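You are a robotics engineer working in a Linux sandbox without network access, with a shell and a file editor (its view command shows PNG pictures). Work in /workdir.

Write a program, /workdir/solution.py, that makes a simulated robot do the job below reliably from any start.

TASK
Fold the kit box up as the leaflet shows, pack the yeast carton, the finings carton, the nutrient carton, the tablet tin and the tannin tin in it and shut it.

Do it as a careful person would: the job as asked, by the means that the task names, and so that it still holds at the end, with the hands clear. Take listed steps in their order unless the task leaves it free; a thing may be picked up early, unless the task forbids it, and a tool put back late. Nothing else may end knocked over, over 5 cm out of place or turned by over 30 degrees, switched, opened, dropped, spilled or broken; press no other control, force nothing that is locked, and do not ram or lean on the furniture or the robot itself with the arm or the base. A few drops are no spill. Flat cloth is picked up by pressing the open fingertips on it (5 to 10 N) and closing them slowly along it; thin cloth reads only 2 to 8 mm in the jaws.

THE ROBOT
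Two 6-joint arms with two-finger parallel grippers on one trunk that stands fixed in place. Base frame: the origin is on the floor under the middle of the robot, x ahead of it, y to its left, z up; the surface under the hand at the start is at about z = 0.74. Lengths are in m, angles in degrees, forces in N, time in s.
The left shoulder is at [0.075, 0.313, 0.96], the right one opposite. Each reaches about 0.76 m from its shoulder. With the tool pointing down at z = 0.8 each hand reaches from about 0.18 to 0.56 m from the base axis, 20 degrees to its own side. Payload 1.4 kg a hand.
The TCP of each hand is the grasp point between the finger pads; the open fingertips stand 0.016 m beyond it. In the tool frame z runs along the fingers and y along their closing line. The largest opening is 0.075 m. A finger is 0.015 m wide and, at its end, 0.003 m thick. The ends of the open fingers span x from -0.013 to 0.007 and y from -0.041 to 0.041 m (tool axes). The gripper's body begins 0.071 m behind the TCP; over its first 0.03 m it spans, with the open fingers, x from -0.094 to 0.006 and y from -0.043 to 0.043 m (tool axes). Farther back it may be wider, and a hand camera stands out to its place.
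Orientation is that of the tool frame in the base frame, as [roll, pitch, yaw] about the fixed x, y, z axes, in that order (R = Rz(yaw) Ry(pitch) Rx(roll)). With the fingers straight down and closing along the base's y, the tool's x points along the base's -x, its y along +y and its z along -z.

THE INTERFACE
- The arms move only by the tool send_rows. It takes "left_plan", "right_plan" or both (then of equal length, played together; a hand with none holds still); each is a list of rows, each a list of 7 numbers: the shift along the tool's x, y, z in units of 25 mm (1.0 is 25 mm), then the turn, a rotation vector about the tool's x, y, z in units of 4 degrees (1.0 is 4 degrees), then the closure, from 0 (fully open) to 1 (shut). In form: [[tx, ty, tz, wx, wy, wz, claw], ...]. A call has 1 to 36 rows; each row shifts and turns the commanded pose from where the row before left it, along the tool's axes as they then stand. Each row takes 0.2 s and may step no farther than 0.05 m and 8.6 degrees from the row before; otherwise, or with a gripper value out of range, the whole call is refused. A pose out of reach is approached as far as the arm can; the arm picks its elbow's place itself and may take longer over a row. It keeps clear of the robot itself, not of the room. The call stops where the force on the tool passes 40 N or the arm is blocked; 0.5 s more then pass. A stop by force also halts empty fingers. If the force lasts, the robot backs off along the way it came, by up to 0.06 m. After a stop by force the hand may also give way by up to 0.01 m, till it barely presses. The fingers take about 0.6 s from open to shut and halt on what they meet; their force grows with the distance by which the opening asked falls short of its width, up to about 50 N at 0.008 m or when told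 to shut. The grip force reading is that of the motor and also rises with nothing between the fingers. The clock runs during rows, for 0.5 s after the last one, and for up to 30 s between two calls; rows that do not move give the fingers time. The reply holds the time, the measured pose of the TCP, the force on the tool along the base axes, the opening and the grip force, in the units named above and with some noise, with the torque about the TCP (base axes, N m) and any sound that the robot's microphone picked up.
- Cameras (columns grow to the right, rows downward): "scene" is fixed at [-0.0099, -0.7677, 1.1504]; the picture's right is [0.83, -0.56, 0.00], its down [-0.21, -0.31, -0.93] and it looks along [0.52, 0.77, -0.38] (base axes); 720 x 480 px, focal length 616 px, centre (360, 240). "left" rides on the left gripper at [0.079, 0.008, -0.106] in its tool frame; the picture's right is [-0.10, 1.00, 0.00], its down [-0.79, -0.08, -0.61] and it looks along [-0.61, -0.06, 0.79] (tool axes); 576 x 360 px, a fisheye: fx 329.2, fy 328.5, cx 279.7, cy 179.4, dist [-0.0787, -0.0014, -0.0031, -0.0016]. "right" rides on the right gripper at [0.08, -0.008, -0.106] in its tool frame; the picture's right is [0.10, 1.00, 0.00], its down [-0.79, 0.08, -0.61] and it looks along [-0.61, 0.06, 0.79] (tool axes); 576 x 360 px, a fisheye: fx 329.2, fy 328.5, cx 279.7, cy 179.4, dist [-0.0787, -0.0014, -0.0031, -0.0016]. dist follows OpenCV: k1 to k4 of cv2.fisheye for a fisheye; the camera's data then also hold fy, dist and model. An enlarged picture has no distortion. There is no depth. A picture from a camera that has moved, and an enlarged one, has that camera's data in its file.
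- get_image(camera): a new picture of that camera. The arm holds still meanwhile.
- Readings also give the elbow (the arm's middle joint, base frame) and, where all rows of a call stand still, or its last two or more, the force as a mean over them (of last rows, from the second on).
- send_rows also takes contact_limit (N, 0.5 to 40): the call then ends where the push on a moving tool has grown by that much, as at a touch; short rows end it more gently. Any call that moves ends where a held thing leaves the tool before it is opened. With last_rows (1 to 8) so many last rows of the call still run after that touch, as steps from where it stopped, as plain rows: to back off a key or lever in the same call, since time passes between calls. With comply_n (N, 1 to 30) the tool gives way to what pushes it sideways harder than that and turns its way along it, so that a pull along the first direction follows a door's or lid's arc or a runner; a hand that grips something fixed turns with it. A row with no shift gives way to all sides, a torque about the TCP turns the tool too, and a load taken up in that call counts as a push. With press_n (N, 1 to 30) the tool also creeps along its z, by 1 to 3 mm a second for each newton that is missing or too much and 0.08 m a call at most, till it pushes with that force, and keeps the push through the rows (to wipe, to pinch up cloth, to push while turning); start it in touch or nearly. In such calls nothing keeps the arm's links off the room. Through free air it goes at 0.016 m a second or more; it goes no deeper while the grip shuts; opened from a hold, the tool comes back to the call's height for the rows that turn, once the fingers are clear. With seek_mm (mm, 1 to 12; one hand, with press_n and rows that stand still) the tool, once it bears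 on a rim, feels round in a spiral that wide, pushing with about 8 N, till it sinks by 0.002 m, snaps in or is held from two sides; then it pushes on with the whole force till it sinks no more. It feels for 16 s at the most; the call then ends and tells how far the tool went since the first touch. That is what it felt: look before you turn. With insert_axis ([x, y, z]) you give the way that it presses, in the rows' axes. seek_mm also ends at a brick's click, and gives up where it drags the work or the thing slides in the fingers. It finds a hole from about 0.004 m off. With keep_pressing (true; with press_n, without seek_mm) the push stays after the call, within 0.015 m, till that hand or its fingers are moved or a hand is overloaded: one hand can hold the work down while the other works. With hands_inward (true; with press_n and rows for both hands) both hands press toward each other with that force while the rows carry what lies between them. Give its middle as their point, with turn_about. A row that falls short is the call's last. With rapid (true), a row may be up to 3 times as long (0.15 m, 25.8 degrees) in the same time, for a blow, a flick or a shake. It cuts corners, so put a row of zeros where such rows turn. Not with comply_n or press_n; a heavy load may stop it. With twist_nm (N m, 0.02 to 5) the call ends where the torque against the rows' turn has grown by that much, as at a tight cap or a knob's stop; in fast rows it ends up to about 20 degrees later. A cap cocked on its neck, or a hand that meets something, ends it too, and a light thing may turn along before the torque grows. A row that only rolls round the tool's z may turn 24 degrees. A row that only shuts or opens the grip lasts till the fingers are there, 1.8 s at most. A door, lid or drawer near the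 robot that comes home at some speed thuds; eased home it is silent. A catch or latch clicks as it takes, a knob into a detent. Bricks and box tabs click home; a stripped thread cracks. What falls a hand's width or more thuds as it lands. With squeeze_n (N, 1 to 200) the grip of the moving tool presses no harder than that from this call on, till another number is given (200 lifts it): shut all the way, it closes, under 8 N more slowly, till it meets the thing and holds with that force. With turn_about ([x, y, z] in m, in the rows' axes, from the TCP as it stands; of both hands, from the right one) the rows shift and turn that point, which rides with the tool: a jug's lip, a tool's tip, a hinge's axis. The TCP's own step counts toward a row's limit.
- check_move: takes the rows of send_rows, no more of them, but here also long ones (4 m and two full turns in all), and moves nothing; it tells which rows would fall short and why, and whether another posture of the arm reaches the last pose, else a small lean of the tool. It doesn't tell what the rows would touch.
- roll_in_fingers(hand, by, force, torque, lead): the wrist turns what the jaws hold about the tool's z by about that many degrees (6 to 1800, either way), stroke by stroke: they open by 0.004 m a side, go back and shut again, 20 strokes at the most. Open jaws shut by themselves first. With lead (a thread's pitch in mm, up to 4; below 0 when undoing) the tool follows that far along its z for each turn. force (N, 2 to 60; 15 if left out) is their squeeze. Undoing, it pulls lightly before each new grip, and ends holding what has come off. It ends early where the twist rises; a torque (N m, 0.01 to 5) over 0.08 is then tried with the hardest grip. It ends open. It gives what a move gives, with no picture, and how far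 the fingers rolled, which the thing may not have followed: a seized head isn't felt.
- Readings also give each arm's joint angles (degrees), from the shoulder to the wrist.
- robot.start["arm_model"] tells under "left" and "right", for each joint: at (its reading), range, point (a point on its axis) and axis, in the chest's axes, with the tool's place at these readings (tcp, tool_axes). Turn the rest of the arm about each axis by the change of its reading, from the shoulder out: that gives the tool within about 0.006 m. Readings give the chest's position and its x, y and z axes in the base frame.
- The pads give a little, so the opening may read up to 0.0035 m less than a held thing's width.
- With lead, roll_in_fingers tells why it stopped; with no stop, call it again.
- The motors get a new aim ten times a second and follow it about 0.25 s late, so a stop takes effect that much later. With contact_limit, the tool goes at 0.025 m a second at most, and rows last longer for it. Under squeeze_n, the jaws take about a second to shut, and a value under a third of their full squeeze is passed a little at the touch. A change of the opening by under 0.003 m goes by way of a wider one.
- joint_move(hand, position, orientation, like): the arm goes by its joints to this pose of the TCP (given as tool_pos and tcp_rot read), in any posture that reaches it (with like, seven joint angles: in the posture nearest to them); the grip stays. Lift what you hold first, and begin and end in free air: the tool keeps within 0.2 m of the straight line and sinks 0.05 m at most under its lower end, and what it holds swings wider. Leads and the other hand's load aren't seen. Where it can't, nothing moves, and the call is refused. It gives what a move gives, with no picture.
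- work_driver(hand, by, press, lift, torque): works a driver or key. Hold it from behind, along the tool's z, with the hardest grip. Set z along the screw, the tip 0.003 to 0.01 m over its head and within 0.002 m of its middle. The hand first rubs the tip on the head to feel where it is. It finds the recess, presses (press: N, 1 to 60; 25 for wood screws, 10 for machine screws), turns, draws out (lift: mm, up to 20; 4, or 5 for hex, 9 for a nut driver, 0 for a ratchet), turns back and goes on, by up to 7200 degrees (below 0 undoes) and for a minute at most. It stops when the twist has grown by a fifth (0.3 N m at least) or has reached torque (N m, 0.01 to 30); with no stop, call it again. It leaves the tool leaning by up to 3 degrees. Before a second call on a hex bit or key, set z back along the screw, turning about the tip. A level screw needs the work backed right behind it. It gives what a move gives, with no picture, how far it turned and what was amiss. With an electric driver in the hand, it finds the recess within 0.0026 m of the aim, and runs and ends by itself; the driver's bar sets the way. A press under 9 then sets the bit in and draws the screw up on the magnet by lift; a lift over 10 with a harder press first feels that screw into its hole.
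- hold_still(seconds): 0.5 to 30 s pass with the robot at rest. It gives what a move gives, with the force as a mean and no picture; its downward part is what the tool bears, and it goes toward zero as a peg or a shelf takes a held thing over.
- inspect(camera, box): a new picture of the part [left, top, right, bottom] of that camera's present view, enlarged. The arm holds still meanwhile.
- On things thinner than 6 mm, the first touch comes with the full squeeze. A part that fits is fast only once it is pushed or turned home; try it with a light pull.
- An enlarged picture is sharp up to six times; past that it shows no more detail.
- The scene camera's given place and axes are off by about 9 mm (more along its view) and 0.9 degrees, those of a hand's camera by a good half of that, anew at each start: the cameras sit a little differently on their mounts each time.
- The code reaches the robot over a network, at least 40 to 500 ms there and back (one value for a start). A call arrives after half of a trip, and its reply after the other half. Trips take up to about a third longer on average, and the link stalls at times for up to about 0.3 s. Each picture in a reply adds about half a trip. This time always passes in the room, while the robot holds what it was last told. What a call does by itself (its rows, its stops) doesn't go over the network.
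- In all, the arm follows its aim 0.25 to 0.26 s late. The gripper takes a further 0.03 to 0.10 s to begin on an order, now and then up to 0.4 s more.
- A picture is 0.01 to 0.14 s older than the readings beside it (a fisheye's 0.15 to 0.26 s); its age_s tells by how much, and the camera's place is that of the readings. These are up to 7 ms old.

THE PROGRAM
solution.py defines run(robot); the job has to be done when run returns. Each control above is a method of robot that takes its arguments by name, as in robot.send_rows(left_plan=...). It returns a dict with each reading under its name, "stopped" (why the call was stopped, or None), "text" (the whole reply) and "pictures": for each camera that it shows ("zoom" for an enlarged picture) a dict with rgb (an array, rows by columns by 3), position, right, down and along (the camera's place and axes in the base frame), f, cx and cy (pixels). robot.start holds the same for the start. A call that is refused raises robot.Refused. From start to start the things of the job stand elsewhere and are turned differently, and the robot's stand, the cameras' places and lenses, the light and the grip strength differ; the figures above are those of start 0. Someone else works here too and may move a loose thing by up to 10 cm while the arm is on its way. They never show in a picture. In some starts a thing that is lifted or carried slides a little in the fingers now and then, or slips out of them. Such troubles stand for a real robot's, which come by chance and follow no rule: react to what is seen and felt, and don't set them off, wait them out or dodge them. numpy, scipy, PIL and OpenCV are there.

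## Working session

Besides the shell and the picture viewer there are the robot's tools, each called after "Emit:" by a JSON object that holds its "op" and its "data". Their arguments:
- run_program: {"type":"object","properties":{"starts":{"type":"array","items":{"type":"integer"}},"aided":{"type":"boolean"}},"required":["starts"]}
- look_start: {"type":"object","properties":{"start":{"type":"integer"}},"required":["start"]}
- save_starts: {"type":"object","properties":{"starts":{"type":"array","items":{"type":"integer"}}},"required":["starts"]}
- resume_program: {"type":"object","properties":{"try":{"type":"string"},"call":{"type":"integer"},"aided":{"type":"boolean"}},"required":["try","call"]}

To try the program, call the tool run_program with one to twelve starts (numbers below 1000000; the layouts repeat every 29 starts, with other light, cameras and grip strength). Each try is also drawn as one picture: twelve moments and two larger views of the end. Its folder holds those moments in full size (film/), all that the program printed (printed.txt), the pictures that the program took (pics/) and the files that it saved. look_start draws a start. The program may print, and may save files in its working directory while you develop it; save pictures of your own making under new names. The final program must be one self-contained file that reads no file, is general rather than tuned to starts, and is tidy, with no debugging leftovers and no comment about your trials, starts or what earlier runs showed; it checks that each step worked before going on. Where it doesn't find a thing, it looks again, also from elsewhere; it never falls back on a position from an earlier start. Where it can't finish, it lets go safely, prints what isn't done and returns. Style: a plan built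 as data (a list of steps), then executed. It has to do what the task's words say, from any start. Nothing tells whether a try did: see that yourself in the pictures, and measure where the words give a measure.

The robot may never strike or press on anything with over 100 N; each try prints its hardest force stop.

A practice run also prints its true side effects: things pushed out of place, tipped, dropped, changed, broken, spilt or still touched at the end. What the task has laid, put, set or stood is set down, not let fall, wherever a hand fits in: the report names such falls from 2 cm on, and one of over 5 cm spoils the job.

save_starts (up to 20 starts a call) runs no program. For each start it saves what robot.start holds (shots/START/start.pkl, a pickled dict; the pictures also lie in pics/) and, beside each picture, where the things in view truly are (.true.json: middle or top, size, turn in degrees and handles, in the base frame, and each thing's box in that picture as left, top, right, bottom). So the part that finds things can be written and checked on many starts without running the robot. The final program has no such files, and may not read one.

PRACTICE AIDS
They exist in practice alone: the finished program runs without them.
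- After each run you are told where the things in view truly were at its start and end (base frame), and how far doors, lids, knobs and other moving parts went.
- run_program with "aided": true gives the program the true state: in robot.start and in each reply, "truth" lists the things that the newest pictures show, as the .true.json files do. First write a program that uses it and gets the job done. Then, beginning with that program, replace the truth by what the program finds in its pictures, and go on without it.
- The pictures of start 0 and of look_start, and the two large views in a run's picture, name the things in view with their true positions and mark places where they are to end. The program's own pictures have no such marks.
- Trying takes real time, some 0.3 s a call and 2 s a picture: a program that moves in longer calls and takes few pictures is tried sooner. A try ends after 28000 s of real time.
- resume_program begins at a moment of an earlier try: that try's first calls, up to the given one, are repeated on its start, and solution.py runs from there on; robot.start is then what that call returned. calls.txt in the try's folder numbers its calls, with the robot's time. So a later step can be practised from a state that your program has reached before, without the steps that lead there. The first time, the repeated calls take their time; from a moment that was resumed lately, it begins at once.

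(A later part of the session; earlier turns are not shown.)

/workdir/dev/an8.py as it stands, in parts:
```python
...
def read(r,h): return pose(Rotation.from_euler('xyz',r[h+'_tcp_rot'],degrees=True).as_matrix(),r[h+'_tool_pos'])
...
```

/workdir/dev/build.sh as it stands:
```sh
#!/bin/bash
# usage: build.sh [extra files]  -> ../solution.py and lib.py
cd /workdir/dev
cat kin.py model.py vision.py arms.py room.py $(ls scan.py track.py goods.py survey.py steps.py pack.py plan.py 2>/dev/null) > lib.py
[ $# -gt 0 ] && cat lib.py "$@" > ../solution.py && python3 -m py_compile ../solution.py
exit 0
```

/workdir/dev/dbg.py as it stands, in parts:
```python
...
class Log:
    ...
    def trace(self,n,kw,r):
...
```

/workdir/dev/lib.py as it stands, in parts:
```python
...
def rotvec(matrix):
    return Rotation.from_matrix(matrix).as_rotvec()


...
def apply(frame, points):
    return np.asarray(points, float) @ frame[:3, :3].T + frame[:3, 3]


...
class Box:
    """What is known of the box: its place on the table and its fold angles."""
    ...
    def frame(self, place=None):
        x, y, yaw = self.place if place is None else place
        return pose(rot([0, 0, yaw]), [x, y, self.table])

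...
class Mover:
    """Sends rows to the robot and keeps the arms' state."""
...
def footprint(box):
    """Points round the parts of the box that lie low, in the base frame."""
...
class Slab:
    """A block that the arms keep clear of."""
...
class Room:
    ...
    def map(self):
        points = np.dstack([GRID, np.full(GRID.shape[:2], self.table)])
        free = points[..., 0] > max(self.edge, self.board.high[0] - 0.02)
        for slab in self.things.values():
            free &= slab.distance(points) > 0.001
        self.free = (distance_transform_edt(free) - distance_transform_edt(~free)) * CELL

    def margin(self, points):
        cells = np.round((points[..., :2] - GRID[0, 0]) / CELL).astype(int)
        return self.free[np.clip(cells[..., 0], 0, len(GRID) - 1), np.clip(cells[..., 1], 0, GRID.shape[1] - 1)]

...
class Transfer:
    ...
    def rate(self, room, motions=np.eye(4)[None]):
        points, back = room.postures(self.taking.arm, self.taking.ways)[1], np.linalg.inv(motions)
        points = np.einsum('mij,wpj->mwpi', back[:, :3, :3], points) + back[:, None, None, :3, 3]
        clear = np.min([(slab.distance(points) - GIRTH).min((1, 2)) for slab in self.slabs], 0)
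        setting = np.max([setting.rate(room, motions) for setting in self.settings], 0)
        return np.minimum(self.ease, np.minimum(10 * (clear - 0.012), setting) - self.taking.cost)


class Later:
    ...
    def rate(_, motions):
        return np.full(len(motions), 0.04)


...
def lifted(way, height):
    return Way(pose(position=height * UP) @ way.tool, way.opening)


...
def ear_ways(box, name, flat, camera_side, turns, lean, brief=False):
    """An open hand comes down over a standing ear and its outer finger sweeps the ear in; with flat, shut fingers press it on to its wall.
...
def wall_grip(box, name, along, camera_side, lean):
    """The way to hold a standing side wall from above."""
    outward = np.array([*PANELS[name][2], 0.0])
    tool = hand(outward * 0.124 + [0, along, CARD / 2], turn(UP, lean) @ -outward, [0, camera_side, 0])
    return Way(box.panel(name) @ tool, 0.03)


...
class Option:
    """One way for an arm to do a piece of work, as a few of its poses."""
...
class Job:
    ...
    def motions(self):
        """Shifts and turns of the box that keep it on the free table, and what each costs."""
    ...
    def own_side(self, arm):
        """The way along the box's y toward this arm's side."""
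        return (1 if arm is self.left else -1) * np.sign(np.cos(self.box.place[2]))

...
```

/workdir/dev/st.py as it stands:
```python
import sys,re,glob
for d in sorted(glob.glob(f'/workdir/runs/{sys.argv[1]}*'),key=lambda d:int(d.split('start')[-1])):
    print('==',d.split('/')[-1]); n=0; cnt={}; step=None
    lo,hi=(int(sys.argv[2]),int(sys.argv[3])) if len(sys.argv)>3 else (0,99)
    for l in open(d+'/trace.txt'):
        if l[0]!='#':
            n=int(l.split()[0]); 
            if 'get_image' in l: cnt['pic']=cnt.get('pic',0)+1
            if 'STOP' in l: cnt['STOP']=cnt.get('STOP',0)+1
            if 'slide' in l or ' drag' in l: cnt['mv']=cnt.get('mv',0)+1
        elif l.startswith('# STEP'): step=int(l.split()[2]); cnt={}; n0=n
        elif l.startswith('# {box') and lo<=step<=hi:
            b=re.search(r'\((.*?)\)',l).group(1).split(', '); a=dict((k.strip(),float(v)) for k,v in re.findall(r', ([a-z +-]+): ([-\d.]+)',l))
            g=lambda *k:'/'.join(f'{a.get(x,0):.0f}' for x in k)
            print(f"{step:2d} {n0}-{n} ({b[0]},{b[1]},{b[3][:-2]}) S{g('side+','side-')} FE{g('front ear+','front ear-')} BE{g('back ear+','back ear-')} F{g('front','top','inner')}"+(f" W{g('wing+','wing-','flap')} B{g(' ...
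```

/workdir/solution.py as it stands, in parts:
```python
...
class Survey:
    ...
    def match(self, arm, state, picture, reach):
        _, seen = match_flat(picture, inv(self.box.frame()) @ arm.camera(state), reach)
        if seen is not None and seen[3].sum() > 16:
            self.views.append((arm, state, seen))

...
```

```bash
cd /workdir/dev; sed -n 38,123p room.py; cat model.py; cat ears.py; sed -n 1,45p dbg.py | cut -c1-220
```

```text
def finger_edges(tool, opening):
    """Points close together along the fingers' outer edges."""
    rows = np.vstack([np.linspace(a, b, 8, endpoint=False) for a, b in zip(FINGER[:4], FINGER[1:])])
    return apply(tool, [(x, side * (opening / 2 + thick), z) for z, back, thick in rows for x in (back, 0.007) for side in (1, -1)])


def footprint(box):
    """Points round the parts of the box that lie low, in the base frame."""
    points = []
    for name, frame in panel_frames(box.angles).items():
        outline = np.c_[PANELS[name][3], np.zeros(len(PANELS[name][3]))]
        for a, b in zip(outline, np.roll(outline, 1, 0)):
            points += list(apply(frame, np.linspace(a, b, 1 + int(np.linalg.norm(b - a) / 0.03), endpoint=False)))
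    return apply(box.frame(), [point for point in points if point[2] < 0.06])


class Slab:
    """A block that the arms keep clear of."""

    def __init__(self, frame, low, high):
        self.frame, self.low, self.high = frame, np.array(low, float), np.array(high, float)

    def distance(self, points):
        local = apply(inv(self.frame), points)
        outside = np.maximum(self.low - local, local - self.high)
        return np.linalg.norm(np.maximum(outside, 0), axis=-1) + np.minimum(outside.max(-1), 0)


def panel_slabs(box, skip=(), low=False):
    """The panels that stand up from the table; with low, the flat ones too."""
    slabs = []
    for name, frame in panel_frames(box.angles).items():
        outline = np.array(PANELS[name][3])
        if name not in skip and (low or apply(frame, np.c_[outline, np.zeros(len(outline))])[:, 2].max() > 0.008):
            slabs.append(Slab(box.frame() @ frame, [*outline.min(0), -0.002], [*outline.max(0), CARD + 0.002]))
    return slabs


class Room:
    """What is in the arms' way."""

    def __init__(self):
        self.board = Slab(np.eye(4), *BOARD)
        self.things, self.table, self.edge = {}, None, None
        self.free = np.zeros(GRID.shape[:2])      # distance from each point of the table to the nearest thing or edge

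    def map(self):
        points = np.dstack([GRID, np.full(GRID.shape[:2], self.table)])
        free = points[..., 0] > max(self.edge, self.board.high[0] - 0.02)
        for slab in self.things.values():
            free &= slab.distance(points) > 0.001
        self.free = (distance_transform_edt(free) - distance_transform_edt(~free)) * CELL

    def margin(self, points):
        cells = np.round((points[..., :2] - GRID[0, 0]) / CELL).astype(int)
        return self.free[np.clip(cells[..., 0], 0, len(GRID) - 1), np.clip(cells[..., 1], 0, GRID.shape[1] - 1)]

    @staticmethod
    def postures(arm, ways, motions=np.eye(4)[None]):
        """For each motion of each way: how far the joints keep from their ends (radians), and points on the arm."""
        tools = (motions[:, None] @ np.array([way.tool for way in ways])).reshape(-1, 4, 4)
        q, spare, joints = arm.chain.inverse(tools)
        q = q - arm.errors[:6]
        free = np.minimum(np.minimum(q - arm.chain.low, arm.chain.high - q).min(1) - 0.03, 8 * (spare - 0.008))
        local = np.tile(HAND + HAND_OPENS * np.array([way.opening for way in ways])[:, None, None], (len(motions), 1, 1))
        return free, np.concatenate([local @ tools[:, :3, :3].transpose(0, 2, 1) + tools[:, None, :3, 3], LINKS @ joints], 1)

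    @staticmethod
    def apart(points, others):
        """Ease of two arms beside each other."""
        tree = [cKDTree(others[:, part].reshape(-1, 3)) for part in (GIRTH == 0, GIRTH > 0)]
        least = min((tree[0].query(points)[0] - GIRTH).min(), (tree[1].query(points)[0] - GIRTH - GIRTH.max() - 0.015).min())
        return 10 * (least - 0.025)

    def ease(self, arm, ways, motions=np.eye(4)[None]):
        """Above 0 where the arm can follow the ways, so moved, with room to spare; 0.1 is about 6 degrees or 1 cm."""
        free, points = self.postures(arm, ways, motions)
        points = points[free > -0.3]
        hands = points[:, GIRTH == 0]
        foot = np.linalg.norm(hands[..., :2] - arm.chain.points[0, :2], axis=-1) - 0.085
        rooms = [np.where(hands[..., 2] > self.board.high[2], foot, 1.0), self.board.distance(hands) - 0.024]
        rooms += [slab.distance(points) - GIRTH - 0.012 for slab in self.things.values()]
        free[free > -0.3] = np.minimum(free[free > -0.3], 10 * np.hstack(rooms).min(1))
        return free.reshape(len(motions), -1).min(1)


# ---------------------------------------------------------------- the box blank
# Box frame: origin under the middle of the floor panel, x across to a side wall,
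# y from the front wall to the lid, z up.  Lengths in m, fold angles in degrees.
CARD = 0.003
SIDE_X, END_Y, EAR_Y, WALL = 0.1015, 0.0815, 0.0785, 0.049
TOP_Y, INNER_Y, INNER_END = -0.1305, -0.137, -0.1848
LID_Y, FLAP_Y, FLAP_END, WING_X = 0.1305, 0.2835, 0.3235, 0.097
SIDE_END, WING_END = 0.150, 0.137


def mirrored(half):
    return half + [(-x, y) for x, y in half[::-1]]


def make_panels():
    """name: (parent, a point of the crease, direction away from the crease, outline)."""
    panels = {
        'floor': (None, None, None, mirrored([(SIDE_X, END_Y), (SIDE_X, -END_Y)])),
        'front': ('floor', (0, -END_Y), (0, -1), mirrored([(0.103, -END_Y), (0.103, TOP_Y)])),
        'top': ('front', (0, TOP_Y), (0, -1), mirrored([(0.099, TOP_Y), (0.099, INNER_Y)])),
        'inner': ('top', (0, INNER_Y), (0, -1), mirrored([
            (0.099, INNER_Y), (0.096, INNER_END), (0.073, INNER_END), (0.071, -0.1875),
            (0.040, -0.1875), (0.038, INNER_END)])),
        'back': ('floor', (0, END_Y), (0, 1), mirrored([(SIDE_X, LID_Y), (SIDE_X, END_Y)])),
        'lid': ('back', (0, LID_Y), (0, 1), mirrored([(WING_X, FLAP_Y), (WING_X, LID_Y)])),
        'flap': ('lid', (0, FLAP_Y), (0, 1), mirrored([(0.0795, FLAP_END), (0.0905, FLAP_Y)])),
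    }
    for s, tag in ((1, '+'), (-1, '-')):
        def own(points):
            return [(s * x, y) for x, y in points][::s]
        panels['side' + tag] = ('floor', (s * SIDE_X, 0), (s, 0), own([
            (SIDE_X, EAR_Y), (SIDE_END, EAR_Y), (SIDE_END, -EAR_Y), (SIDE_X, -EAR_Y)]))
        panels['front ear' + tag] = ('side' + tag, (s * 0.126, -EAR_Y), (0, -1), own([
            (0.1045, -EAR_Y), (0.148, -EAR_Y), (0.148, -0.119), (0.138, -0.1385), (0.1045, -0.1385)]))
        panels['back ear' + tag] = ('side' + tag, (s * 0.126, EAR_Y), (0, 1), own([
            (0.1045, 0.134), (0.138, 0.134), (0.148, 0.115), (0.148, EAR_Y), (0.1045, EAR_Y)]))
        panels['wing' + tag] = ('lid', (s * WING_X, 0.2), (s, 0), own([
            (WING_X, 0.2765), (WING_END, 0.2612), (WING_END, 0.183), (0.1275, 0.165),
            (0.1165, 0.1485), (0.104, 0.1375), (WING_X, 0.1365)]))
    return panels


PANELS = make_panels()
HINGES = [name for name in PANELS if name != 'floor']


def crease(name):
    """A point and the axis of a panel's crease, on the flat blank."""
    _, point, outward, _ = PANELS[name]
    return np.array([*point, CARD / 2]), np.cross([*outward, 0.0], UP)


def panel_frames(angles):
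    """Where each panel of the flat blank has gone, in the box frame."""
    frames = {'floor': np.eye(4)}
    for name in HINGES:
        frames[name] = frames[PANELS[name][0]] @ about(*crease(name), angles[name])
    return frames


class Box:
    """What is known of the box: its place on the table and its fold angles."""

    def __init__(self, x, y, yaw, table):
        self.place = np.array([x, y, yaw], float)
        self.table = table
        self.angles = dict.fromkeys(HINGES, 0.0)
        self.fixed = {'inner'}      # hinges that are locked, or too close to the next one to be told from it

    def frame(self, place=None):
        x, y, yaw = self.place if place is None else place
        return pose(rot([0, 0, yaw]), [x, y, self.table])

    def set_frame(self, frame):
        self.place = np.array([frame[0, 3], frame[1, 3], np.arctan2(frame[1, 0], frame[0, 0])])

    def panel(self, name, **angles):
        return self.frame() @ panel_frames({**self.angles, **angles})[name]
import sys,re,glob
for p in sys.argv[1:]:
  for d in sorted(glob.glob(f'/workdir/runs/{p}*'),key=lambda d:int(d.split('start')[-1])):
    L=open(d+'/trace.txt').read().split('\n'); st={}; cur=None; step=0
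    for l in L:
        if l.startswith('# STEP'): step=int(l.split()[2])
        if l.startswith('# pair'): pair=l[7:]
        m=re.match(r'# (front|back) ear(.) (\w+) (.*)',l)
        if m:
            cur=dict(ear=m.group(1)[0]+'e'+m.group(2),arm=m.group(3)[0],how=re.sub(r'np.float64|\.0\b|False,|True,|[() ]','',m.group(4).rsplit(' ',1)[0]),cap=l.split()[-1],st=dict(st),pair=pair,step=step,mx=0,mn=999,stop='',hold='')
        if cur and l.startswith('# hold'): cur['hold']+=re.sub(r'.*kind: \((\w)\w+, (.*?)\)\}.*\[ *(\S+) +(\S+).*',lambda m:f"{m.group(1)}{m.group(2).replace(' ','')}@{float(m.group(4)):.0f}",l[7:]) if 'failed' not in l else ' FAIL'
        if l and l[0]!='#':
            for k,v in re.findall(r' ([a-z+-]+)=([-\d,]+)',l): st[k]=v
            if cur:
                cur['mx']=max(cur['mx'],int(st.get(cur['ear'],0))); cur['mn']=min(cur['mn'],int(st.get('side'+cur['ear'][-1],0)))
                if 'STOP' in l and 'held' not in l: cur['stop']+='!'
        if cur and (l.startswith('# fit') or l.startswith('# {box')):
            b0,b1=[[int(x) for x in s['box'].split(',')] for s in (cur['st'],st)]; sd='side'+cur['ear'][-1]
            own=(1 if cur['arm']=='l' else -1)*(1 if abs(b0[3])<90 else -1)*(1 if cur['ear'][0]=='b' else -1)
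            print(d[-9:].split('_')[0][-2:],d.split('start')[-1].ljust(2),cur['ear'],cur['arm'],'own' if own>0 else 'X  ',cur['how'].ljust(13),cur['cap'],cur['hold'].ljust(16),cur['pair'].split()[0],f"@{b0[0]},{b0[1]},{b0[3]}",f"mv{round(((b0[0]-b1[0])**2+(b0[1]-b1[1])**2)**.5)}",f"{cur['st'].get(cur['ear'],0)}>{cur['mx']}>{st.get(cur['ear'],0)} S{cur['st'].get(sd)}>{cur['mn']}>{st.get(sd)}",cur['stop']); cur=None


import numpy as np, pickle, time, base64, zlib, sys
np.set_printoptions(precision=1,suppress=True,linewidth=200)
SHORT={'left side':'side-','right side':'side+','left front ear':'front ear-','right front ear':'front ear+','left back ear':'back ear-','right back ear':'back ear+','front wall':'front','wall top':'top','inner wall':'in
class Log:
    def __init__(self, robot):
        self.r=robot; self.start=robot.start; self.Refused=robot.Refused; self.items=[]; self.note={}; self.extra={}; self.mover=None; self.box=None; self.shown={}; self.job=None; self.locates=[]; self.npics=0; self.t0=t
        self.items.append(('start',{},self.strip(robot.start),{})); self.truth=robot.start.get('truth',[]); self.n=0; self.last=robot.start
    def strip(self,r):
        o={k:v for k,v in r.items() if k!='pictures'}
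        o['pictures']={c:{k:v for k,v in p.items() if k!='rgb'} for c,p in r.get('pictures',{}).items()}
        return o
    def __getattr__(self,n):
        f=getattr(self.r,n)
        def g(**kw):
            r=f(**kw); self.n+=1; self.npics+=len(r.get('pictures',{}))
            note=dict(self.note)
            if self.mover: note['arms']={s:dict(aim=a.aim.copy(),goal=a.goal.copy(),lean=a.lean.copy(),errors=a.errors.copy(),state=a.state(),camera=a.camera(),tool=a.tool(),opening=a.opening) for s,a in self.mover.arms.
            if self.box: note['box']=(self.box.place.copy(),self.box.table,dict(self.box.angles))
            self.items.append((n,kw,self.strip(r),note))
            if 'truth' in r: self.truth=list({t['name']:t for t in self.truth+r['truth']}.values())
            if n=='send_rows': self.last=r
            self.trace(n,kw,r)
            if r.get('stopped') and 'left the tool' not in r['stopped']: print('  STOP',self.n,r['stopped'].split(';')[0].replace('(the readings are from after the stop)','').replace('stopped in ',''))
            return r
        return g
    def trace(self,n,kw,r):
        f=sys._getframe(2); names=[]
        while f and len(names)<2:
            if f.f_code.co_name not in ('send','follow','line','g','<lambda>','<listcomp>','swing'): names.append(f.f_code.co_name)
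            f=f.f_back
        t=f"{self.n} {names[0][:9]}"
        if n not in ('send_rows',): t+=' '+n
        if self.mover and self.box and self.truth and 'gauge' in self.extra:
            b=self.truebox(); T=self.extra['gauge']@pose(rot([0,0,b[2]]),[b[0],b[1],self.box.table])
            for s,a in self.mover.arms.items():
                if s+'_plan' in kw:
                    a.take(r); tl=inv(T)@a.tool(); p=apply(tl,[0,0,TIP])*1000; g=apply(inv(T)@self.mover.here(a).tool,[0,0,TIP])*1000; F=a.force@T[:3,:3]
                    t+=f" {s[0].upper()}({p[0]:.0f},{p[1]:.0f},{p[2]:.0f}) m({p[0]-g[0]:.0f},{p[1]-g[1]:.0f},{p[2]-g[2]:.0f}) z({np.degrees(np.arcsin(tl[0,2])):.0f},{np.degrees(np.arcsin(tl[1,2])):.0f}) F({F[0]:.0f},{F[1
        if self.truth:
            now=self.true(); old=self.shown
            for k in list(now)+[k for k in old if k not in now]:
                v=now.get(k,0); o=old.get(k,0)
                if (k=='box' and (o==0 or np.abs(np.array(v)-o).max()>1.1)) or (k!='box' and abs(v-o)>1.4):
```

```bash
cd /workdir/dev; cat why.py | cut -c1-200; cat ck.sh tr.sh; ls ../runs/074_start4 | head -50 | tr '\n' ' '; cat mock.py | cut -c1-200
```

```text
import pickle,sys,glob,re
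for d in sorted(glob.glob(f'/workdir/runs/{sys.argv[1]}*')):
    items=pickle.load(open(d+'/log.pkl','rb')); last=-9
    for k,it in enumerate(items):
        t=it[2].get('text','')
        for l in t.split('\n'):
            if 'out of reach' in l:
                if k-last>3: print(d[-8:],k,l[:230], it[2]['left_joint angles'] if 'left' in l else it[2]['right_joint angles'])
                last=k
#!/bin/bash
# ck.sh runs/xxx name : embed that checkpoint as state.py
python3 -c "
import zlib,base64,pickle
b=open('/workdir/$1/ck_$2.pkl','rb').read(); print('resume at call',pickle.loads(b)['n'])
open('/workdir/dev/state.py','w').write('STATE=%r\n'%base64.b64encode(zlib.compress(b)))"
#!/bin/bash
# tr.sh run from to : compact trace
d=$(ls -d /workdir/runs/$1* | head -1)
awk -v a=${2:-0} -v b=${3:-99999} '{ if ($1!="#") n=$1+0; if (n>=a && n<=b && ($0 ~ /STOP|=|\[/ || ($2!="travel" && $2!="trim" && $2!="locate"))) print }' $d/trace.txt | sed 's/ stroke//; s/-0\([,)]\)/0\1/g; s/,74[0-9],/,/' | cut -c1-${4:-150}
calls.txt ck_116.pkl ck_133.pkl ck_150.pkl ck_168.pkl ck_188.pkl ck_203.pkl ck_217.pkl ck_233.pkl ck_247.pkl ck_263.pkl ck_277.pkl ck_292.pkl ck_306.pkl ck_322.pkl ck_336.pkl ck_352.pkl ck_68.pkl ck_83.pkl ck_98.pkl ck_cal.pkl ck_s0.pkl ck_s1.pkl film film.png locates.pkl log.pkl pics printed.txt solution.py trace.txt """dry run of ../solution.py against a kinematic mock: mock.py runs/xxx call"""
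import sys,pickle,os,runpy,copy,numpy as np
from scipy.spatial.transform import Rotation as R
items=pickle.load(open(f'/workdir/{sys.argv[1]}/log.pkl','rb'))
idx=int(sys.argv[2]) if len(sys.argv)>2 else len(items)-1
st={}
first=int(open(f'/workdir/{sys.argv[1]}/trace.txt').read().replace('#','\n#').split('\n')[0].split()[0] if 0 else [l for l in open(f'/workdir/{sys.argv[1]}/trace.txt') if l[0]!='#'][0].split()[0]) if 
idx-=first-1
for it in items[:idx+1]: st.update({k:v for k,v in it[2].items() if k!='pictures'})
pics=copy.deepcopy(items[0][2]['pictures'])
for c,p in pics.items(): p['rgb']=np.full((480,720,3) if c=='scene' else (360,576,3),100,np.uint8)
class Mock:
    class Refused(Exception): pass
    start={**st,'pictures':pics}; n=0
    def send_rows(s,left_plan=None,right_plan=None,**kw):
        for side,plan in (('left',left_plan),('right',right_plan)):
            if not plan: continue
            assert len(plan)<=36
            p=np.array(st[side+'_tool_pos'],float); r=R.from_euler('xyz',st[side+'_tcp_rot'],degrees=True)
            for row in plan:
                assert np.linalg.norm(row[:3])<=2 and np.linalg.norm(row[3:6])*4<=8.6,row
                p=p+r.apply(np.array(row[:3])*.025); r=r*R.from_rotvec(np.array(row[3:6])*4,degrees=True)
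            st[side+'_tool_pos']=list(p); st[side+'_tcp_rot']=list(r.as_euler('xyz',degrees=True)); st[side+'_opening']=.075*(1-plan[-1][6])
        s.n+=1
        return {**st,'stopped':None,'text':'','pictures':{}}
    def get_image(s,camera): return {**st,'stopped':None,'text':'','pictures':{camera:pics[camera]}}
    def inspect(s,camera,box): return {**st,'stopped':None,'text':'','pictures':{'zoom':pics[camera]}}
    def hold_still(s,**k): return {**st,'stopped':None,'text':'','pictures':{}}
    joint_move=hold_still
os.makedirs('/tmp/mock',exist_ok=True); os.chdir('/tmp/mock'); os.system('rm -f trace.txt')
m=Mock(); runpy.run_path('/workdir/solution.py')['run'](m); print('mock calls',m.n)
```

```bash
cd /workdir/dev; cat > off.py <<'E'
"""offline job from a checkpoint: from off import *; job=load('074_start4','s1')"""
import pickle,glob,numpy as np
from lib import *
np.set_printoptions(precision=2,suppress=True,linewidth=200)
class Fake:
    def say(s,*a): print('#',*[f'{x:.2f}' if isinstance(x,float) else x for x in a])
def load(run,ck):
    d=pickle.load(open(f'/workdir/runs/{run}/ck_{ck}.pkl','rb')); r=Fake(); r.start=d['start']; mv=Mover(r)
    for s,a in mv.arms.items(): a.__dict__.update(d['arms'][s])
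    box=Box(0,0,0,0); box.__dict__.update(d['box']); job=Job(r,mv,box); R=d['room']
    job.room.table,job.room.edge=R['table'],R['edge']; job.room.things={k:Slab(*v) for k,v in R['things'].items()}; job.room.map(); job.d=d
    return job
E
./build.sh
cat > e10.py <<'E'
from off import *
import time
for s in (4,8,11,14,16,17,18,19,20):
    job=load(f'074_start{s}','s1'); box=job.box; name='front ear-'
    mot,cost=job.motions(); t=job.room.things['tray'].frame
    print(s,box.place*[1000,1000,57.3],'tray',t[:2,3]*1000,'n',len(mot))
    arm=job.left
    for lean in (0,20,32,42):
        best=[]
        for side in (1,-1):
            for turns in ((0,90),(25,90),(0,55),(25,55),(45,45),(55,90)):
                how=(False,side,turns,lean*job.own_side(arm))
                o=Option(arm,ear_ways(box,name,*how,True),box,(name,),0,how=how)
                r=o.rate(job.room,mot); k=np.argmax(r-cost)
                best.append((round(r[k]-cost[k],2),round(r[k],2),round(o.rate(job.room)[0],2),round(o.cap,2),side,turns,np.round((apply(mot[k],box.frame()[:3,3])-box.frame()[:3,3])[:2]*1000),round(np.degrees(rotvec(mot[k][:3,:3])[2]))))
        best.sort(key=lambda b:-b[0]); print('   ',lean,*best[0])
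E
time python3 e10.py
```

```text
4 [ 424.07 -149.45 -178.24] tray [430. 340.] n 195
    0 0.05 0.1 -0.72 0.14 1 (0, 90) [-20. 120.] 10
    20 0.11 0.15 -0.31 0.15 1 (0, 55) [-20.  30.] 10
    32 0.1 0.14 -0.08 0.14 1 (0, 55) [0. 0.] 10
    42 0.08 0.08 0.08 0.08 1 (0, 55) [0. 0.] 0
8 [ 386.4  -246.85  176.43] tray [490. 295.] n 187
    0 0.08 0.14 -1.15 0.14 1 (0, 90) [-40. 180.] 10
    20 0.1 0.15 -0.69 0.15 1 (0, 55) [-40.  90.] 10
    32 0.1 0.14 -0.43 0.14 1 (0, 55) [-40.  30.] 10
    42 0.05 0.09 -0.23 0.09 1 (0, 55) [-20.   0.] 10
11 [ 411.92 -264.28 -164.74] tray [515. 125.] n 137
    0 -0.63 -0.55 -0.92 0.01 -1 (55, 90) [ 0. 60.] 10
    20 -0.11 -0.03 -0.56 0.1 1 (0, 90) [ 0. 60.] 10
    32 0.05 0.12 -0.23 0.14 1 (0, 55) [-40.  60.] -10
    42 0.05 0.05 0.05 0.07 1 (25, 90) [0. 0.] 0
14 [ 423.57 -239.92 -167.83] tray [260. 235.] n 918
    0 0.1 0.15 -1.1 0.15 1 (0, 90) [-60.  90.] 30
    20 0.11 0.15 -0.55 0.15 1 (0, 55) [-40.  30.] 20
    32 0.11 0.15 -0.23 0.15 1 (0, 55) [-20.  30.] 10
    42 0.07 0.1 0.02 0.1 1 (0, 55) [-20.   0.] 0
16 [ 383.24 -174.85  175.92] tray [420. 205.] n 100
    0 -0.39 -0.34 -0.74 0.15 1 (0, 90) [-20.   0.] 20
    20 0.1 0.15 -0.35 0.15 1 (0, 55) [-40.   0.] 10
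    32 0.11 0.15 -0.14 0.15 1 (0, 55) [0. 0.] 10
    42 0.06 0.1 0.02 0.1 1 (0, 55) [ 20. -30.] 10
17 [ 465.86 -231.65  178.07] tray [635. 315.] n 118
    0 -0.09 0.0 -1.47 0.15 1 (0, 90) [-40. 240.] 10
    20 0.07 0.15 -1.06 0.15 1 (0, 55) [-40. 180.] 10
    32 0.08 0.14 -0.83 0.14 1 (0, 55) [-40. 120.] 10
    42 0.04 0.09 -0.65 0.09 1 (0, 55) [-40.  30.] 10
18 [ 373.97 -178.85  169.68] tray [330. 205.] n 97
    0 -0.09 -0.0 -0.81 0.15 1 (0, 90) [-60.  30.] 20
    20 0.11 0.15 -0.48 0.15 1 (0, 55) [-60.   0.] 20
    32 0.11 0.14 -0.3 0.14 1 (0, 55) [-20.   0.] 10
    42 0.06 0.09 -0.17 0.09 1 (0, 55) [-20.   0.] 10
19 [ 422.51 -300.02 -163.43] tray [540. 105.] n 151
    0 -0.41 -0.32 -1.39 0.15 1 (0, 90) [-40. 120.] 10
    20 0.04 0.14 -0.82 0.15 1 (0, 55) [-80. 120.] -10
    32 0.07 0.14 -0.47 0.14 1 (0, 55) [-60.  60.] 0
    42 0.05 0.09 -0.2 0.09 1 (25, 55) [-40.  30.] 0
20 [395.13 -54.8  160.69] tray [520. 280.] n 249
    0 0.1 0.14 -0.46 0.14 1 (0, 90) [-20.  -0.] 30
    20 0.11 0.15 -0.35 0.15 1 (0, 55) [0. 0.] 20
    32 0.1 0.14 -0.32 0.14 1 (0, 55) [-40. -30.] 10
    42 0.04 0.09 -0.31 0.09 1 (0, 55) [-20. -60.] 10
real	0m15.979s
user	0m15.230s
sys	0m0.850s
```

```bash
cd /workdir/dev; cat > sides.py <<'E'
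import sys,re,glob
for p in sys.argv[1:]:
  for d in sorted(glob.glob(f'/workdir/runs/{p}*'),key=lambda d:int(d.split('start')[-1])):
    try: L=open(d+'/trace.txt').read().split('\n')
    except: continue
    st={}; cur=None; out=[]
    for l in L:
        m=re.match(r'# (side.) \((\w+.), (\w)\w+, (\S+), (\S+)\) (\d+) (.*)',l)
        if m: cur=dict(n=m.group(1),how=f'{m.group(3)}{m.group(6)}',st=dict(st),mx=0,stop='',kind='')
        if l and l[0]!='#':
            for k,v in re.findall(r' ([a-z+-]+)=([-\d,]+)',l): st[k]=v
            if cur:
                cur['mx']=max(cur['mx'],int(st.get(cur['n'],0)))
                if 'overfold' in l: cur['kind']='O'
                if 'STOP' in l and 'held' not in l: cur['stop']+='!'+l.split()[0]
        if cur and (l.startswith('# fit') or l.startswith('# {box')):
            out.append(f"{cur['n'][-1]}{cur['kind']}{cur['how']}:{cur['mx']}>{st.get(cur['n'])}{cur['stop']}"); cur=None
    print(d.split('/')[-1][:3],d.split('start')[-1].ljust(2),' '.join(out))
E
python3 sides.py 071 072 073 074
```

```text
071 12 
072 0  
072 6  
072 7  
073 0  
073 1  
073 3  
073 6  
073 7  
073 9  
073 10 
073 13 
074 2  
074 4  +r42:14>14 +r42:60>29 +r42:132>73 -r49:0>None -r49:0>None -r49:52>21 -r49:140>81!179!180!181!183
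074 5  -r49:2>2 -r49:2>2 -r49:4>4 -r49:4>4 -r49:55>25 -r49:143>80 +r35:2>2 +r35:39>13 +r35:52>24 +r35:124>70
074 8  -r49:0>None -r49:52>20 -r49:141>81!100!101 +r42:2>0 +r42:4>4 +r42:24>7!164 +r42:51>23 +r42:134>75
074 11 +r42:4>4 +r42:48>19 +r35:122>68 -r49:4>4 -r49:56>25 -r49:136>78!163!164
074 14 -r49:5>0 -r49:0>0 -r49:0>0 -r49:14>14 -r49:69>34 -r49:139>79 +r49:18>18 +r49:138>77
074 15 
074 16 -r49:6>6 -r49:58>27 -r49:139>79 +r42:45>19 +r42:133>75
074 17 +r35:6>6 +r35:44>17 +r35:57>26 +r35:125>70 -r49:2>2 -r49:5>5 -r49:5>5 -r49:57>26 -r49:142>79!254
074 18 -r49:0>None -r49:52>24 -r49:140>80 +r42:14>14 +r42:61>25 +r42:128>70
074 19 -r49:0>None -r49:6>6 -r49:60>28 -r49:140>79 +r42:4>4 +r42:47>18 +r42:132>73
074 20 +r42:0>None +r42:5>5 +r42:5>5 +r42:49>22 +r42:133>76 -r49:7>7 -r49:59>27 -r49:142>79
```

```bash
cd /workdir/dev; grep -n "STEP" ../runs/074_start14/trace.txt | tail -4; python3 st.py 074_start14 5 8 | cut -c1-250;  ./tr.sh 074_start14 440 600 170 | grep -v "sight\| view" | head -150
```

```text
379:# STEP 4 turn an ear in back ear+ 62
404:# STEP 5 lift the inner wall off the table top 13
537:# STEP 6 crease the front walls top 56
674:# STEP 7 roll the front wall over and lock its tabs
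== 074_start14
 5 320-430 (429,-246,-167) S51/68 FE75/67 BE64/74 F0/0/18 pic14
 6 430-515 (396,-276,174) S51/68 FE75/68 BE64/74 F0/4/69 STOP1 pic12
 7 515-806 (326,-182,-177) S51/68 FE75/67 BE63/74 F16/-1/1 pic35 STOP11 mv3
440 push_up L(-49,-144,49) m(-11,-1,-1) z(-8,56) F(-1,-4,-2) o30.6 g3 box=421,-256,-174,0 inner=35
#    goal 79.00 est 78.12 r 35.51 push -1.06
441 push_up L(-47,-147,45) m(-12,-6,-6) z(-13,54) F(1,-7,-1) o30.5 g2 box=416,-260,-178,0 front=10
#    goal 92.00 est 84.76 r 31.07 push -1.78
442 push_up L(-48,-148,40) m(-13,-7,-10) z(-17,51) F(1,-6,-1) o30.5 g2 box=406,-265,177,0 top=9 front=6 inner=31
#    goal 105.00 est 103.44 r 25.72 push -1.94
443 push_up L(-39,-145,30) m(-4,-4,-17) z(-19,50) F(1,-4,0) o30.7 g2 box=400,-270,174,0 top=5 front=5 inner=26
#    goal 118.00 est 133.71 r 20.20 push -0.37
#    goal 118 est 133.71 r 20.20 push 1.20
#    goal 118 est 133.71 r 20.20 push 2.77
444 crease_to L(-21,-205,124) m(-4,4,8) z(-14,46) F(-2,2,-1) o30.4 g0 box=400,-266,176,0 top=1 inner=19 front=0
445 let_up R(8,-104,72) m(0,-1,-4) z(6,-20) F(1,-1,-1) o0.0 g20
# fit 0.34 False []
# fit 0.34 False []
# fit 0.37 False []
# err [ 1 -9 -1] {front ear+: -4, back ear-: 5}
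# pair 0.04 0.15 0.15
# hold {kind: (right, 20, 0, 0)} 0.15 [  10. -106.    5.]
458 hold_down R(13,-98,3) m(6,0,-2) z(1,-19) F(0,1,22) o0.0 g20
# push up -0.04 1
460 push_up L(-49,-180,37) m(0,-2,-2) z(1,44) F(4,-1,1) o30.1 g0
461 push_up L(-52,-180,19) m(-3,-15,0) z(1,43) F(6,-8,4) o30.4 g1 top=-3 inner=2
462 push_up L(-55,-175,35) m(-7,-33,0) z(0,41) F(1,-11,2) o30.3 g3 box=398,-268,175,0 top=1 inner=18
#    goal 43.00 est 22.20 r 66.84 push -2.08
463 push_up L(-44,-100,92) m(1,37,50) z(0,56) F(-4,2,-2) o30.1 g0 inner=15
#    goal 56.00 est 102.81 r 79.59 push 2.60
464 push_up L(-48,-115,74) m(-2,16,27) z(-1,56) F(-3,2,-1) o30.1 g0
#    goal 69.00 est 92.77 r 59.72 push 4.98
465 push_up L(-44,-121,49) m(2,3,-1) z(-1,58) F(1,0,1) o30.1 g0
#    goal 82.00 est 86.08 r 34.95 push 5.00
466 push_up L(-44,-116,50) m(2,-1,0) z(-1,58) F(4,-2,1) o30.1 g0
#    goal 95.00 est 93.83 r 36.18 push 4.88
467 push_up L(-45,-109,48) m(1,-2,-2) z(0,58) F(4,-2,0) o30.1 g0
#    goal 108.00 est 106.10 r 34.45 push 4.69
468 push_up L(-45,-101,44) m(2,-2,-2) z(0,58) F(4,-3,2) o30.1 g0
#    goal 121.00 est 120.00 r 33.81 push 4.59
#    goal 121 est 120.00 r 33.81 push 4.49
#    goal 121 est 120.00 r 33.81 push 4.39
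469 crease_to L(-42,-176,124) m(3,1,8) z(-1,48) F(-1,0,-1) o30.1 g0
470 let_up R(10,-86,68) m(-3,0,-3) z(1,-19) F(1,0,-1) o0.0 g20
# fit 0.45 True []
# err [ 1 -5  0] {back ear-: 8}
# top (top, right, 0.018, 1) 42 [0.07]
479 R(18,-155,8) m(1,0,0) z(0,3) F(2,1,1) o71.0 g0
480 R(15,-157,2) m(-2,-1,1) z(-1,3) F(-1,2,14) o70.8 g0
481 R(15,-157,1) m(-2,0,0) z(-1,3) F(-1,2,24) o70.7 g0
482 squeeze R(14,-154,1) m(-3,-6,-1) z(-1,2) F(0,-7,19) o57.0 g10 box=397,-265,174,0
483 R(14,-158,2) m(-3,-9,0) z(-1,1) F(1,-6,17) o49.7 g9 inner=17
484 R(14,-150,19) m(-3,3,-3) z(-1,-42) F(-1,-3,11) o48.5 g0 box=397,-268,174,0 top=14 inner=45
485 R(15,-159,10) m(-2,-3,-1) z(-1,-17) F(2,0,4) o48.6 g3 top=1 inner=22
486 R(19,-174,52) m(2,-1,1) z(0,0) F(2,2,0) o72.6 g0 box=396,-276,174,0 inner=20
# fit 0.53 True []
# err [0 0 1] {back ear-: 6}
# pair 0.04 0.14 0.15
# hold {kind: (right, 26, 0, 0)} 0.15 [  10. -106.    5.]
493 hold_down R(14,-101,3) m(3,4,-2) z(0,-26) F(1,0,22) o0.0 g45
# push up -0.04 1
495 push_up L(-48,-190,38) m(-5,-2,0) z(-1,45) F(4,-2,0) o29.9 g0
496 push_up L(-46,-173,20) m(-2,1,2) z(-1,45) F(4,-2,0) o29.9 g0
497 push_up L(-48,-157,34) m(-5,-3,7) z(-1,45) F(1,-2,-2) o30.1 g1 top=7 inner=32
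#    goal 33.00 est 35.44 r 43.46 push 0.24
498 push_up L(-48,-151,40) m(-5,-5,3) z(-1,44) F(2,-4,-4) o30.3 g3 top=11 inner=38
#    goal 46.00 est 43.40 r 42.46 push -0.02
499 push_up L(-48,-143,47) m(-5,-1,4) z(-1,49) F(-4,-3,-3) o30.4 g2 top=15 inner=57
#    goal 59.00 est 59.55 r 40.62 push 0.04
500 push_up L(-49,-134,50) m(-5,1,2) z(-1,55) F(-3,-3,-2) o30.3 g2 inner=75
#    goal 72.00 est 73.68 r 38.11 push 0.21
501 push_up L(-48,-130,50) m(-4,-2,-1) z(-1,57) F(2,-7,0) o30.2 g2 inner=84
#    goal 85.00 est 80.98 r 36.36 push -0.20
502 push_up L(-48,-121,48) m(-4,-2,-3) z(-1,57) F(2,-7,1) o30.4 g1 inner=101
#    goal 98.00 est 94.96 r 33.72 push -0.50
503 push_up L(-48,-114,43) m(-4,-3,-5) z(-1,57) F(3,-8,2) o30.4 g1 inner=117
#    goal 111.00 est 109.04 r 30.46 push -0.70
504 push_up L(-48,-110,39) m(-5,-6,-6) z(-1,56) F(3,-8,5) o30.3 g0 inner=131 fe-=75
#    goal 124.00 est 120.52 r 28.01 push -1.04
#    goal 124 est 120.52 r 28.01 push -1.39
#    goal 124 est 120.52 r 28.01 push -1.74
505 crease_to L(-40,-183,121) m(4,1,4) z(0,47) F(1,0,0) o29.9 g0 top=4 inner=69 fe-=68
506 let_up R(13,-87,74) m(1,-1,2) z(0,-27) F(1,0,-1) o0.0 g45
# fit 0.34 False [top]
# fit 0.44 True [top]
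# fit 0.34 False []
# GROSS [ 2 -7  0] {top: -63, back ear+: -5, back ear-: 8}
# {box: (396, -276, 742, 174.0, 0), top: 4.4, inner: 69.3, front ear+: 74.6, front ear-: 67.6, side+: 51.0, side-: 68.1, back ear-: 74.4, back ear+: 64.1}
# STEP 7 roll the front wall over and lock its tabs
# pair -0.27 0.15 -0.27
# hold {kind: (right, 20, 0, 1)} 0.15 [ 12. -15.   5.]
519 hold_down R(12,-15,2) m(0,0,-3) z(0,-20) F(0,1,20) o0.0 g45
# pull {how: (0.025, -1)} [-0.84]
522 pull_fron L(29,-142,23) m(-1,-2,-2) z(-3,15) F(3,-2,1) o36.0 g0
523 squeeze L(28,-142,22) m(2,-1,-3) z(-3,14) F(2,-4,1) o5.0 g44 box=397,-277,176,0 inner=74
524 pull_fron L(23,-109,71) m(-1,14,10) z(-12,-6) F(-3,-1,-9) o2.0 g59 box=393,-271,180,0 top=2 front=57 inner=37 fe-=74
525 pull_fron L(14,-128,52) m(0,-2,0) z(-4,-6) F(0,0,0) o36.0 g0 front=26 inner=58 fe-=68
526 pull_fron L(16,-121,108) m(0,2,18) z(-6,-3) F(1,-1,-1) o36.0 g0
# fit 0.53 True []
# err [ 0 -1 -1] {front: -6, top: 12}
# push up 0.03 -1
532 push_up L(22,-128,47) m(-2,-3,-3) z(0,45) F(2,-2,1) o65.8 g0
533 push_up L(20,-112,38) m(-4,-1,7) z(0,46) F(2,-3,2) o65.7 g0
534 push_up L(24,-83,47) m(0,5,1) z(0,46) F(0,-1,-2) o65.9 g1 front=38
#    goal 41.00 est 44.61 r 32.95 push 0.36
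535 push_up L(24,-82,47) m(0,0,-6) z(0,46) F(0,-1,-2) o65.9 g1 front=43 STOP row 5 (left hand): the arm was blocked 
#    goal 54.00 est 52.78 r 33.78 push 0.24
536 push_up L(24,-80,53) m(0,-1,-7) z(0,51) F(-1,-5,0) o66.1 g3 box=393,-273,-180,0 front=45
#    goal 67.00 est 58.29 r 31.66 push -0.63
537 push_up L(24,-78,52) m(2,-3,-13) z(2,55) F(0,-5,0) o66.1 g2
#    goal 80.00 est 65.93 r 26.45 push -2.04
538 move L(27,-84,40) m(11,0,-16) z(5,56) F(0,-3,0) o43.3 g3 box=390,-278,-177,0 front=34
#    goal 82.00 est 76.86 r 21.39 push -2.55
539 move L(27,-87,32) m(17,2,-21) z(8,48) F(0,1,0) o41.3 g0 box=388,-284,-174,0 front=36 STOP row 3 (left hand): the held thing left 
540 move L(30,-86,35) m(20,3,-18) z(8,47) F(-1,0,-1) o41.3 g1 R(7,-27,4) m(4,3,2) z(-3,-21) F(1,2,4) o0.0 g45 front=38 STOP row 5 (left hand): the arm was blocked;
#    goal 82.00 est 94.77 r 21.60 push -1.28
541 move L(29,-85,35) m(19,3,-18) z(8,46) F(0,-1,-4) o41.3 g1 STOP row 8 (left hand): the arm was blocked 
#    goal 82.00 est 91.04 r 22.00 push -0.37
542 move L(28,-92,38) m(18,-4,-12) z(7,36) F(1,-2,-1) o39.2 g1 front=42
#    goal 80.57 est 71.34 r 26.57 push -1.30
543 move L(29,-108,21) m(19,-9,-26) z(6,25) F(1,-3,1) o37.3 g0 box=389,-295,-174,0 front=27
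#    goal 79.14 est 56.65 r 19.02 push -3.54
544 move L(27,-108,17) m(19,2,-27) z(5,16) F(1,-3,2) o37.3 g0 box=390,-306,-173,0
#    goal 77.57 est 73.14 r 11.12 push -3.99
545 move L(13,-106,17) m(14,16,-23) z(4,9) F(-1,-2,6) o37.6 g1 box=384,-318,-172,0 front=25 side+=58
#    goal 76.00 est 127.05 r 14.03 push 1.12
546 move L(10,-107,18) m(14,-3,-22) z(4,5) F(0,1,6) o38.1 g3 box=383,-300,-170,0 side+=56
#    goal 76.00 est 75.39 r 18.54 push 1.06
547 move L(11,-106,18) m(14,-6,-5) z(3,5) F(1,-1,12) o37.9 g4
#    goal 76.00 est 76.43 r 18.42 push 1.10
548 lock_fron L(4,-109,21) m(8,4,5) z(0,4) F(0,0,6) o37.4 g1 front=23 side+=59
549 lock_fron L(2,-113,26) m(2,4,18) z(-2,4) F(1,-1,4) o26.7 g6 box=381,-305,-173,0 top=7 front=30 inner=63 side+=56
550 squeeze L(0,-86,60) m(-4,16,35) z(-4,7) F(0,-1,-3) o2.5 g60 box=375,-290,-178,2 top=3 front=78 inner=3 fe+=82 fe-=84 side+=54 side-=66 back=2 be+=64
551 roll_fron L(3,-111,68) m(4,-3,10) z(-3,3) F(0,0,-1) o34.6 g0 box=370,-296,-178,0 front=42 inner=32 fe+=76 fe-=68 back=0
552 let_up R(-8,-27,75) m(-1,0,0) z(-1,-22) F(0,0,-1) o0.0 g45
553 roll_fron L(8,-122,71) m(8,-12,-18) z(-2,1) F(0,0,-2) o34.6 g0 front=39
# fit 0.43 True []
# GROSS [2 6 0] {front: -44, top: 153, front ear+: 4}
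# pair -0.36 0.15 -0.35
# hold {kind: (right, 20, 0, 1)} 0.15 [ 12. -15.   5.]
561 hold_down R(12,-16,2) m(0,-1,-3) z(0,-20) F(0,2,20) o0.0 g45
# push up 0.03 -1
563 push_up L(24,-119,62) m(-1,-2,-2) z(0,45) F(0,-3,2) o66.4 g0
564 push_up L(25,-105,44) m(0,-2,-1) z(0,45) F(1,-2,2) o66.4 g0
565 push_up L(22,-82,59) m(-4,1,5) z(-1,47) F(-1,-1,-2) o66.5 g1 front=51 fe-=69
#    goal 54.00 est 57.52 r 40.27 push 0.35
566 push_up L(23,-77,65) m(-2,1,4) z(0,53) F(-1,-4,0) o67.1 g1 front=68 fe-=79
#    goal 67.00 est 69.01 r 39.86 push 0.55
567 push_up L(22,-76,67) m(-3,-4,2) z(0,57) F(1,-7,3) o66.3 g4 top=1 front=73 fe+=78 fe-=82
#    goal 80.00 est 74.23 r 39.22 push -0.02
568 move L(23,-89,43) m(-2,-11,-14) z(0,56) F(0,-4,0) o41.0 g1 front=42 inner=39 fe+=76 fe-=68 STOP row 4 (left hand): the held thing left 
569 move L(24,-87,44) m(-1,-9,-12) z(0,56) F(0,-4,0) o43.3 g2 R(12,-16,2) m(0,0,-3) z(0,-20) F(0,2,22) o0.0 g46 front=44
#    goal 82.00 est 59.39 r 29.82 push -2.28
570 move L(28,-82,34) m(3,-6,-19) z(0,46) F(-2,-3,-5) o41.6 g1 top=3 front=50 inner=36 STOP row 6 (left hand): the arm was blocked 
```

```bash
cd /workdir/dev; cat > e11.py <<'E'
from off import *
job=load('074_start14','s6'); box=job.box; print(box.place,box.angles); print(job.room.margin(footprint(box)).min())
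for name in ('side+','side-'):
  for arm in job.arms:
    for side in (1,-1):
      for lean in (0,-30,30):
        way=wall_grip(box,name,0.0,side,lean); o=Option(arm,[lifted(way,.04),way],box,(name,),abs(lean)/1000)
        print(name,arm.side,side,lean,round(o.cap,2),o.rate(job.room))
E
python3 e11.py; grep -n "arrange\|STEP\|# pair" ../runs/074_start14/trace.txt | head -40 | cut -c1-120; ./tr.sh 074_start14 430 441 170 | grep -v "sight\| view" 
```

```text
[ 0.38 -0.27  3.04] {'front': 0.0, 'top': 4.4, 'inner': 69.3, 'back': -0.1, 'lid': 0.1, 'flap': 0.1, 'side+': 51.0, 'front ear+': 74.6, 'back ear+': 64.1, 'wing+': 0.2, 'side-': 68.1, 'front ear-': 67.6, 'back ear-': 74.4, 'wing-': 0.1}
0.08
side+ right 1 0 0.15 [-0.28]
side+ right 1 -30 0.01 [-0.33]
side+ right 1 30 0.15 [-0.34]
side+ right -1 0 0.15 [-0.32]
side+ right -1 -30 0.15 [-0.69]
side+ right -1 30 -0.01 [-0.38]
side+ left 1 0 0.15 [-0.78]
side+ left 1 -30 0.01 [-0.46]
side+ left 1 30 0.15 [-0.98]
side+ left -1 0 0.15 [-0.48]
side+ left -1 -30 0.15 [-0.43]
side+ left -1 30 -0.01 [-1.6]
side- right 1 0 0.15 [-0.34]
side- right 1 -30 0.15 [-0.19]
side- right 1 30 -0.01 [-0.44]
side- right -1 0 0.15 [-0.19]
side- right -1 -30 0.01 [-0.09]
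side- right -1 30 0.15 [-0.47]
side- left 1 0 0.15 [-1.95]
side- left 1 -30 0.15 [-2.68]
side- left 1 30 -0.01 [-1.21]
side- left -1 0 0.15 [-2.42]
side- left -1 -30 0.01 [-3.03]
side- left -1 30 0.15 [-1.69]
61:# STEP 0 fold both side walls up 66
62:# arrange [0.15] [0.15] [60.  0.  0.] 0.00
192:# arrange [-0.24] [0.13] [  40. -120.    0.] 40.00
246:# STEP 1 turn an ear in front ear+ 62
247:# arrange [-0.08] [0.15] [40.  0.  0.] -30.00
261:# pair 0.11 0.15 0.10
286:# pair 0.11 0.15 0.10
306:# STEP 2 turn an ear in front ear- 62
307:# pair -0.01 -0.01 0.01
321:# pair -0.01 -0.01 0.01
342:# STEP 3 turn an ear in back ear- 62
343:# arrange [0.03] [0.14] [-20.  30.   0.] 0.00
358:# pair 0.09 0.08 0.15
379:# STEP 4 turn an ear in back ear+ 62
380:# pair 0.10 0.09 0.15
404:# STEP 5 lift the inner wall off the table top 13
537:# STEP 6 crease the front walls top 56
538:# pair 0.04 0.15 0.15
578:# pair 0.04 0.15 0.15
631:# pair 0.04 0.14 0.15
674:# STEP 7 roll the front wall over and lock its tabs
675:# pair -0.27 0.15 -0.27
739:# pair -0.36 0.15 -0.35
790:# pair -0.47 0.15 -0.46
841:# arrange [-0.6] [0.14] [-40. 150.   0.] -10.00
857:# pair 0.02 0.11 0.02
901:# arrange [0.04] [0.15] [20. 30.  0.] 0.00
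918:# pair 0.03 0.12 0.15
984:# arrange [0.06] [0.15] [ 0. 30.  0.] 0.00
1000:# pair 0.08 0.07 0.15
1054:# pair 0.07 0.06 0.15
# fit 0.48 True []
# err [ 1 -2  0] {back ear-: 4}
# {box: (429, -246, 742, -167.0, 0), inner: 18.5, front ear+: 74.8, front ear-: 66.8, side+: 51.1, side-: 68.0, back ear-: 74.5, back ear+: 64.4}
# STEP 6 crease the front walls top 56
# pair 0.04 0.15 0.15
# hold {kind: (right, 20, 0, 0)} 0.15 [  10. -106.    5.]
433 hold_down R(13,-104,3) m(3,0,-2) z(0,-20) F(0,1,22) o0.0 g20
# push up -0.04 1
435 push_up L(-45,-190,35) m(0,-3,-3) z(0,44) F(1,-1,2) o30.1 g0
436 push_up L(-44,-176,19) m(0,-3,1) z(0,45) F(1,-2,1) o30.1 g0
437 push_up L(-47,-150,31) m(-2,-1,-2) z(0,45) F(0,-2,-3) o30.2 g2 top=9 inner=33
#    goal 40.00 est 37.08 r 36.62 push -0.29
438 push_up L(-47,-152,28) m(-2,-9,-12) z(0,44) F(0,-1,-1) o30.2 g2 STOP row 5 (left hand): the arm was blocked 
#    goal 53.00 est 38.91 r 36.62 push -1.70
439 push_up L(-49,-143,49) m(-10,4,3) z(-6,53) F(-2,-4,-2) o30.3 g3 box=423,-254,-172,0 top=11 front=14
#    goal 66.00 est 73.31 r 37.35 push -0.97
440 push_up L(-49,-144,49) m(-11,-1,-1) z(-8,56) F(-1,-4,-2) o30.6 g3 box=421,-256,-174,0 inner=35
#    goal 79.00 est 78.12 r 35.51 push -1.06
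441 push_up L(-47,-147,45) m(-12,-6,-6) z(-13,54) F(1,-7,-1) o30.5 g2 box=416,-260,-178,0 front=10
#    goal 92.00 est 84.76 r 31.07 push -1.78
```

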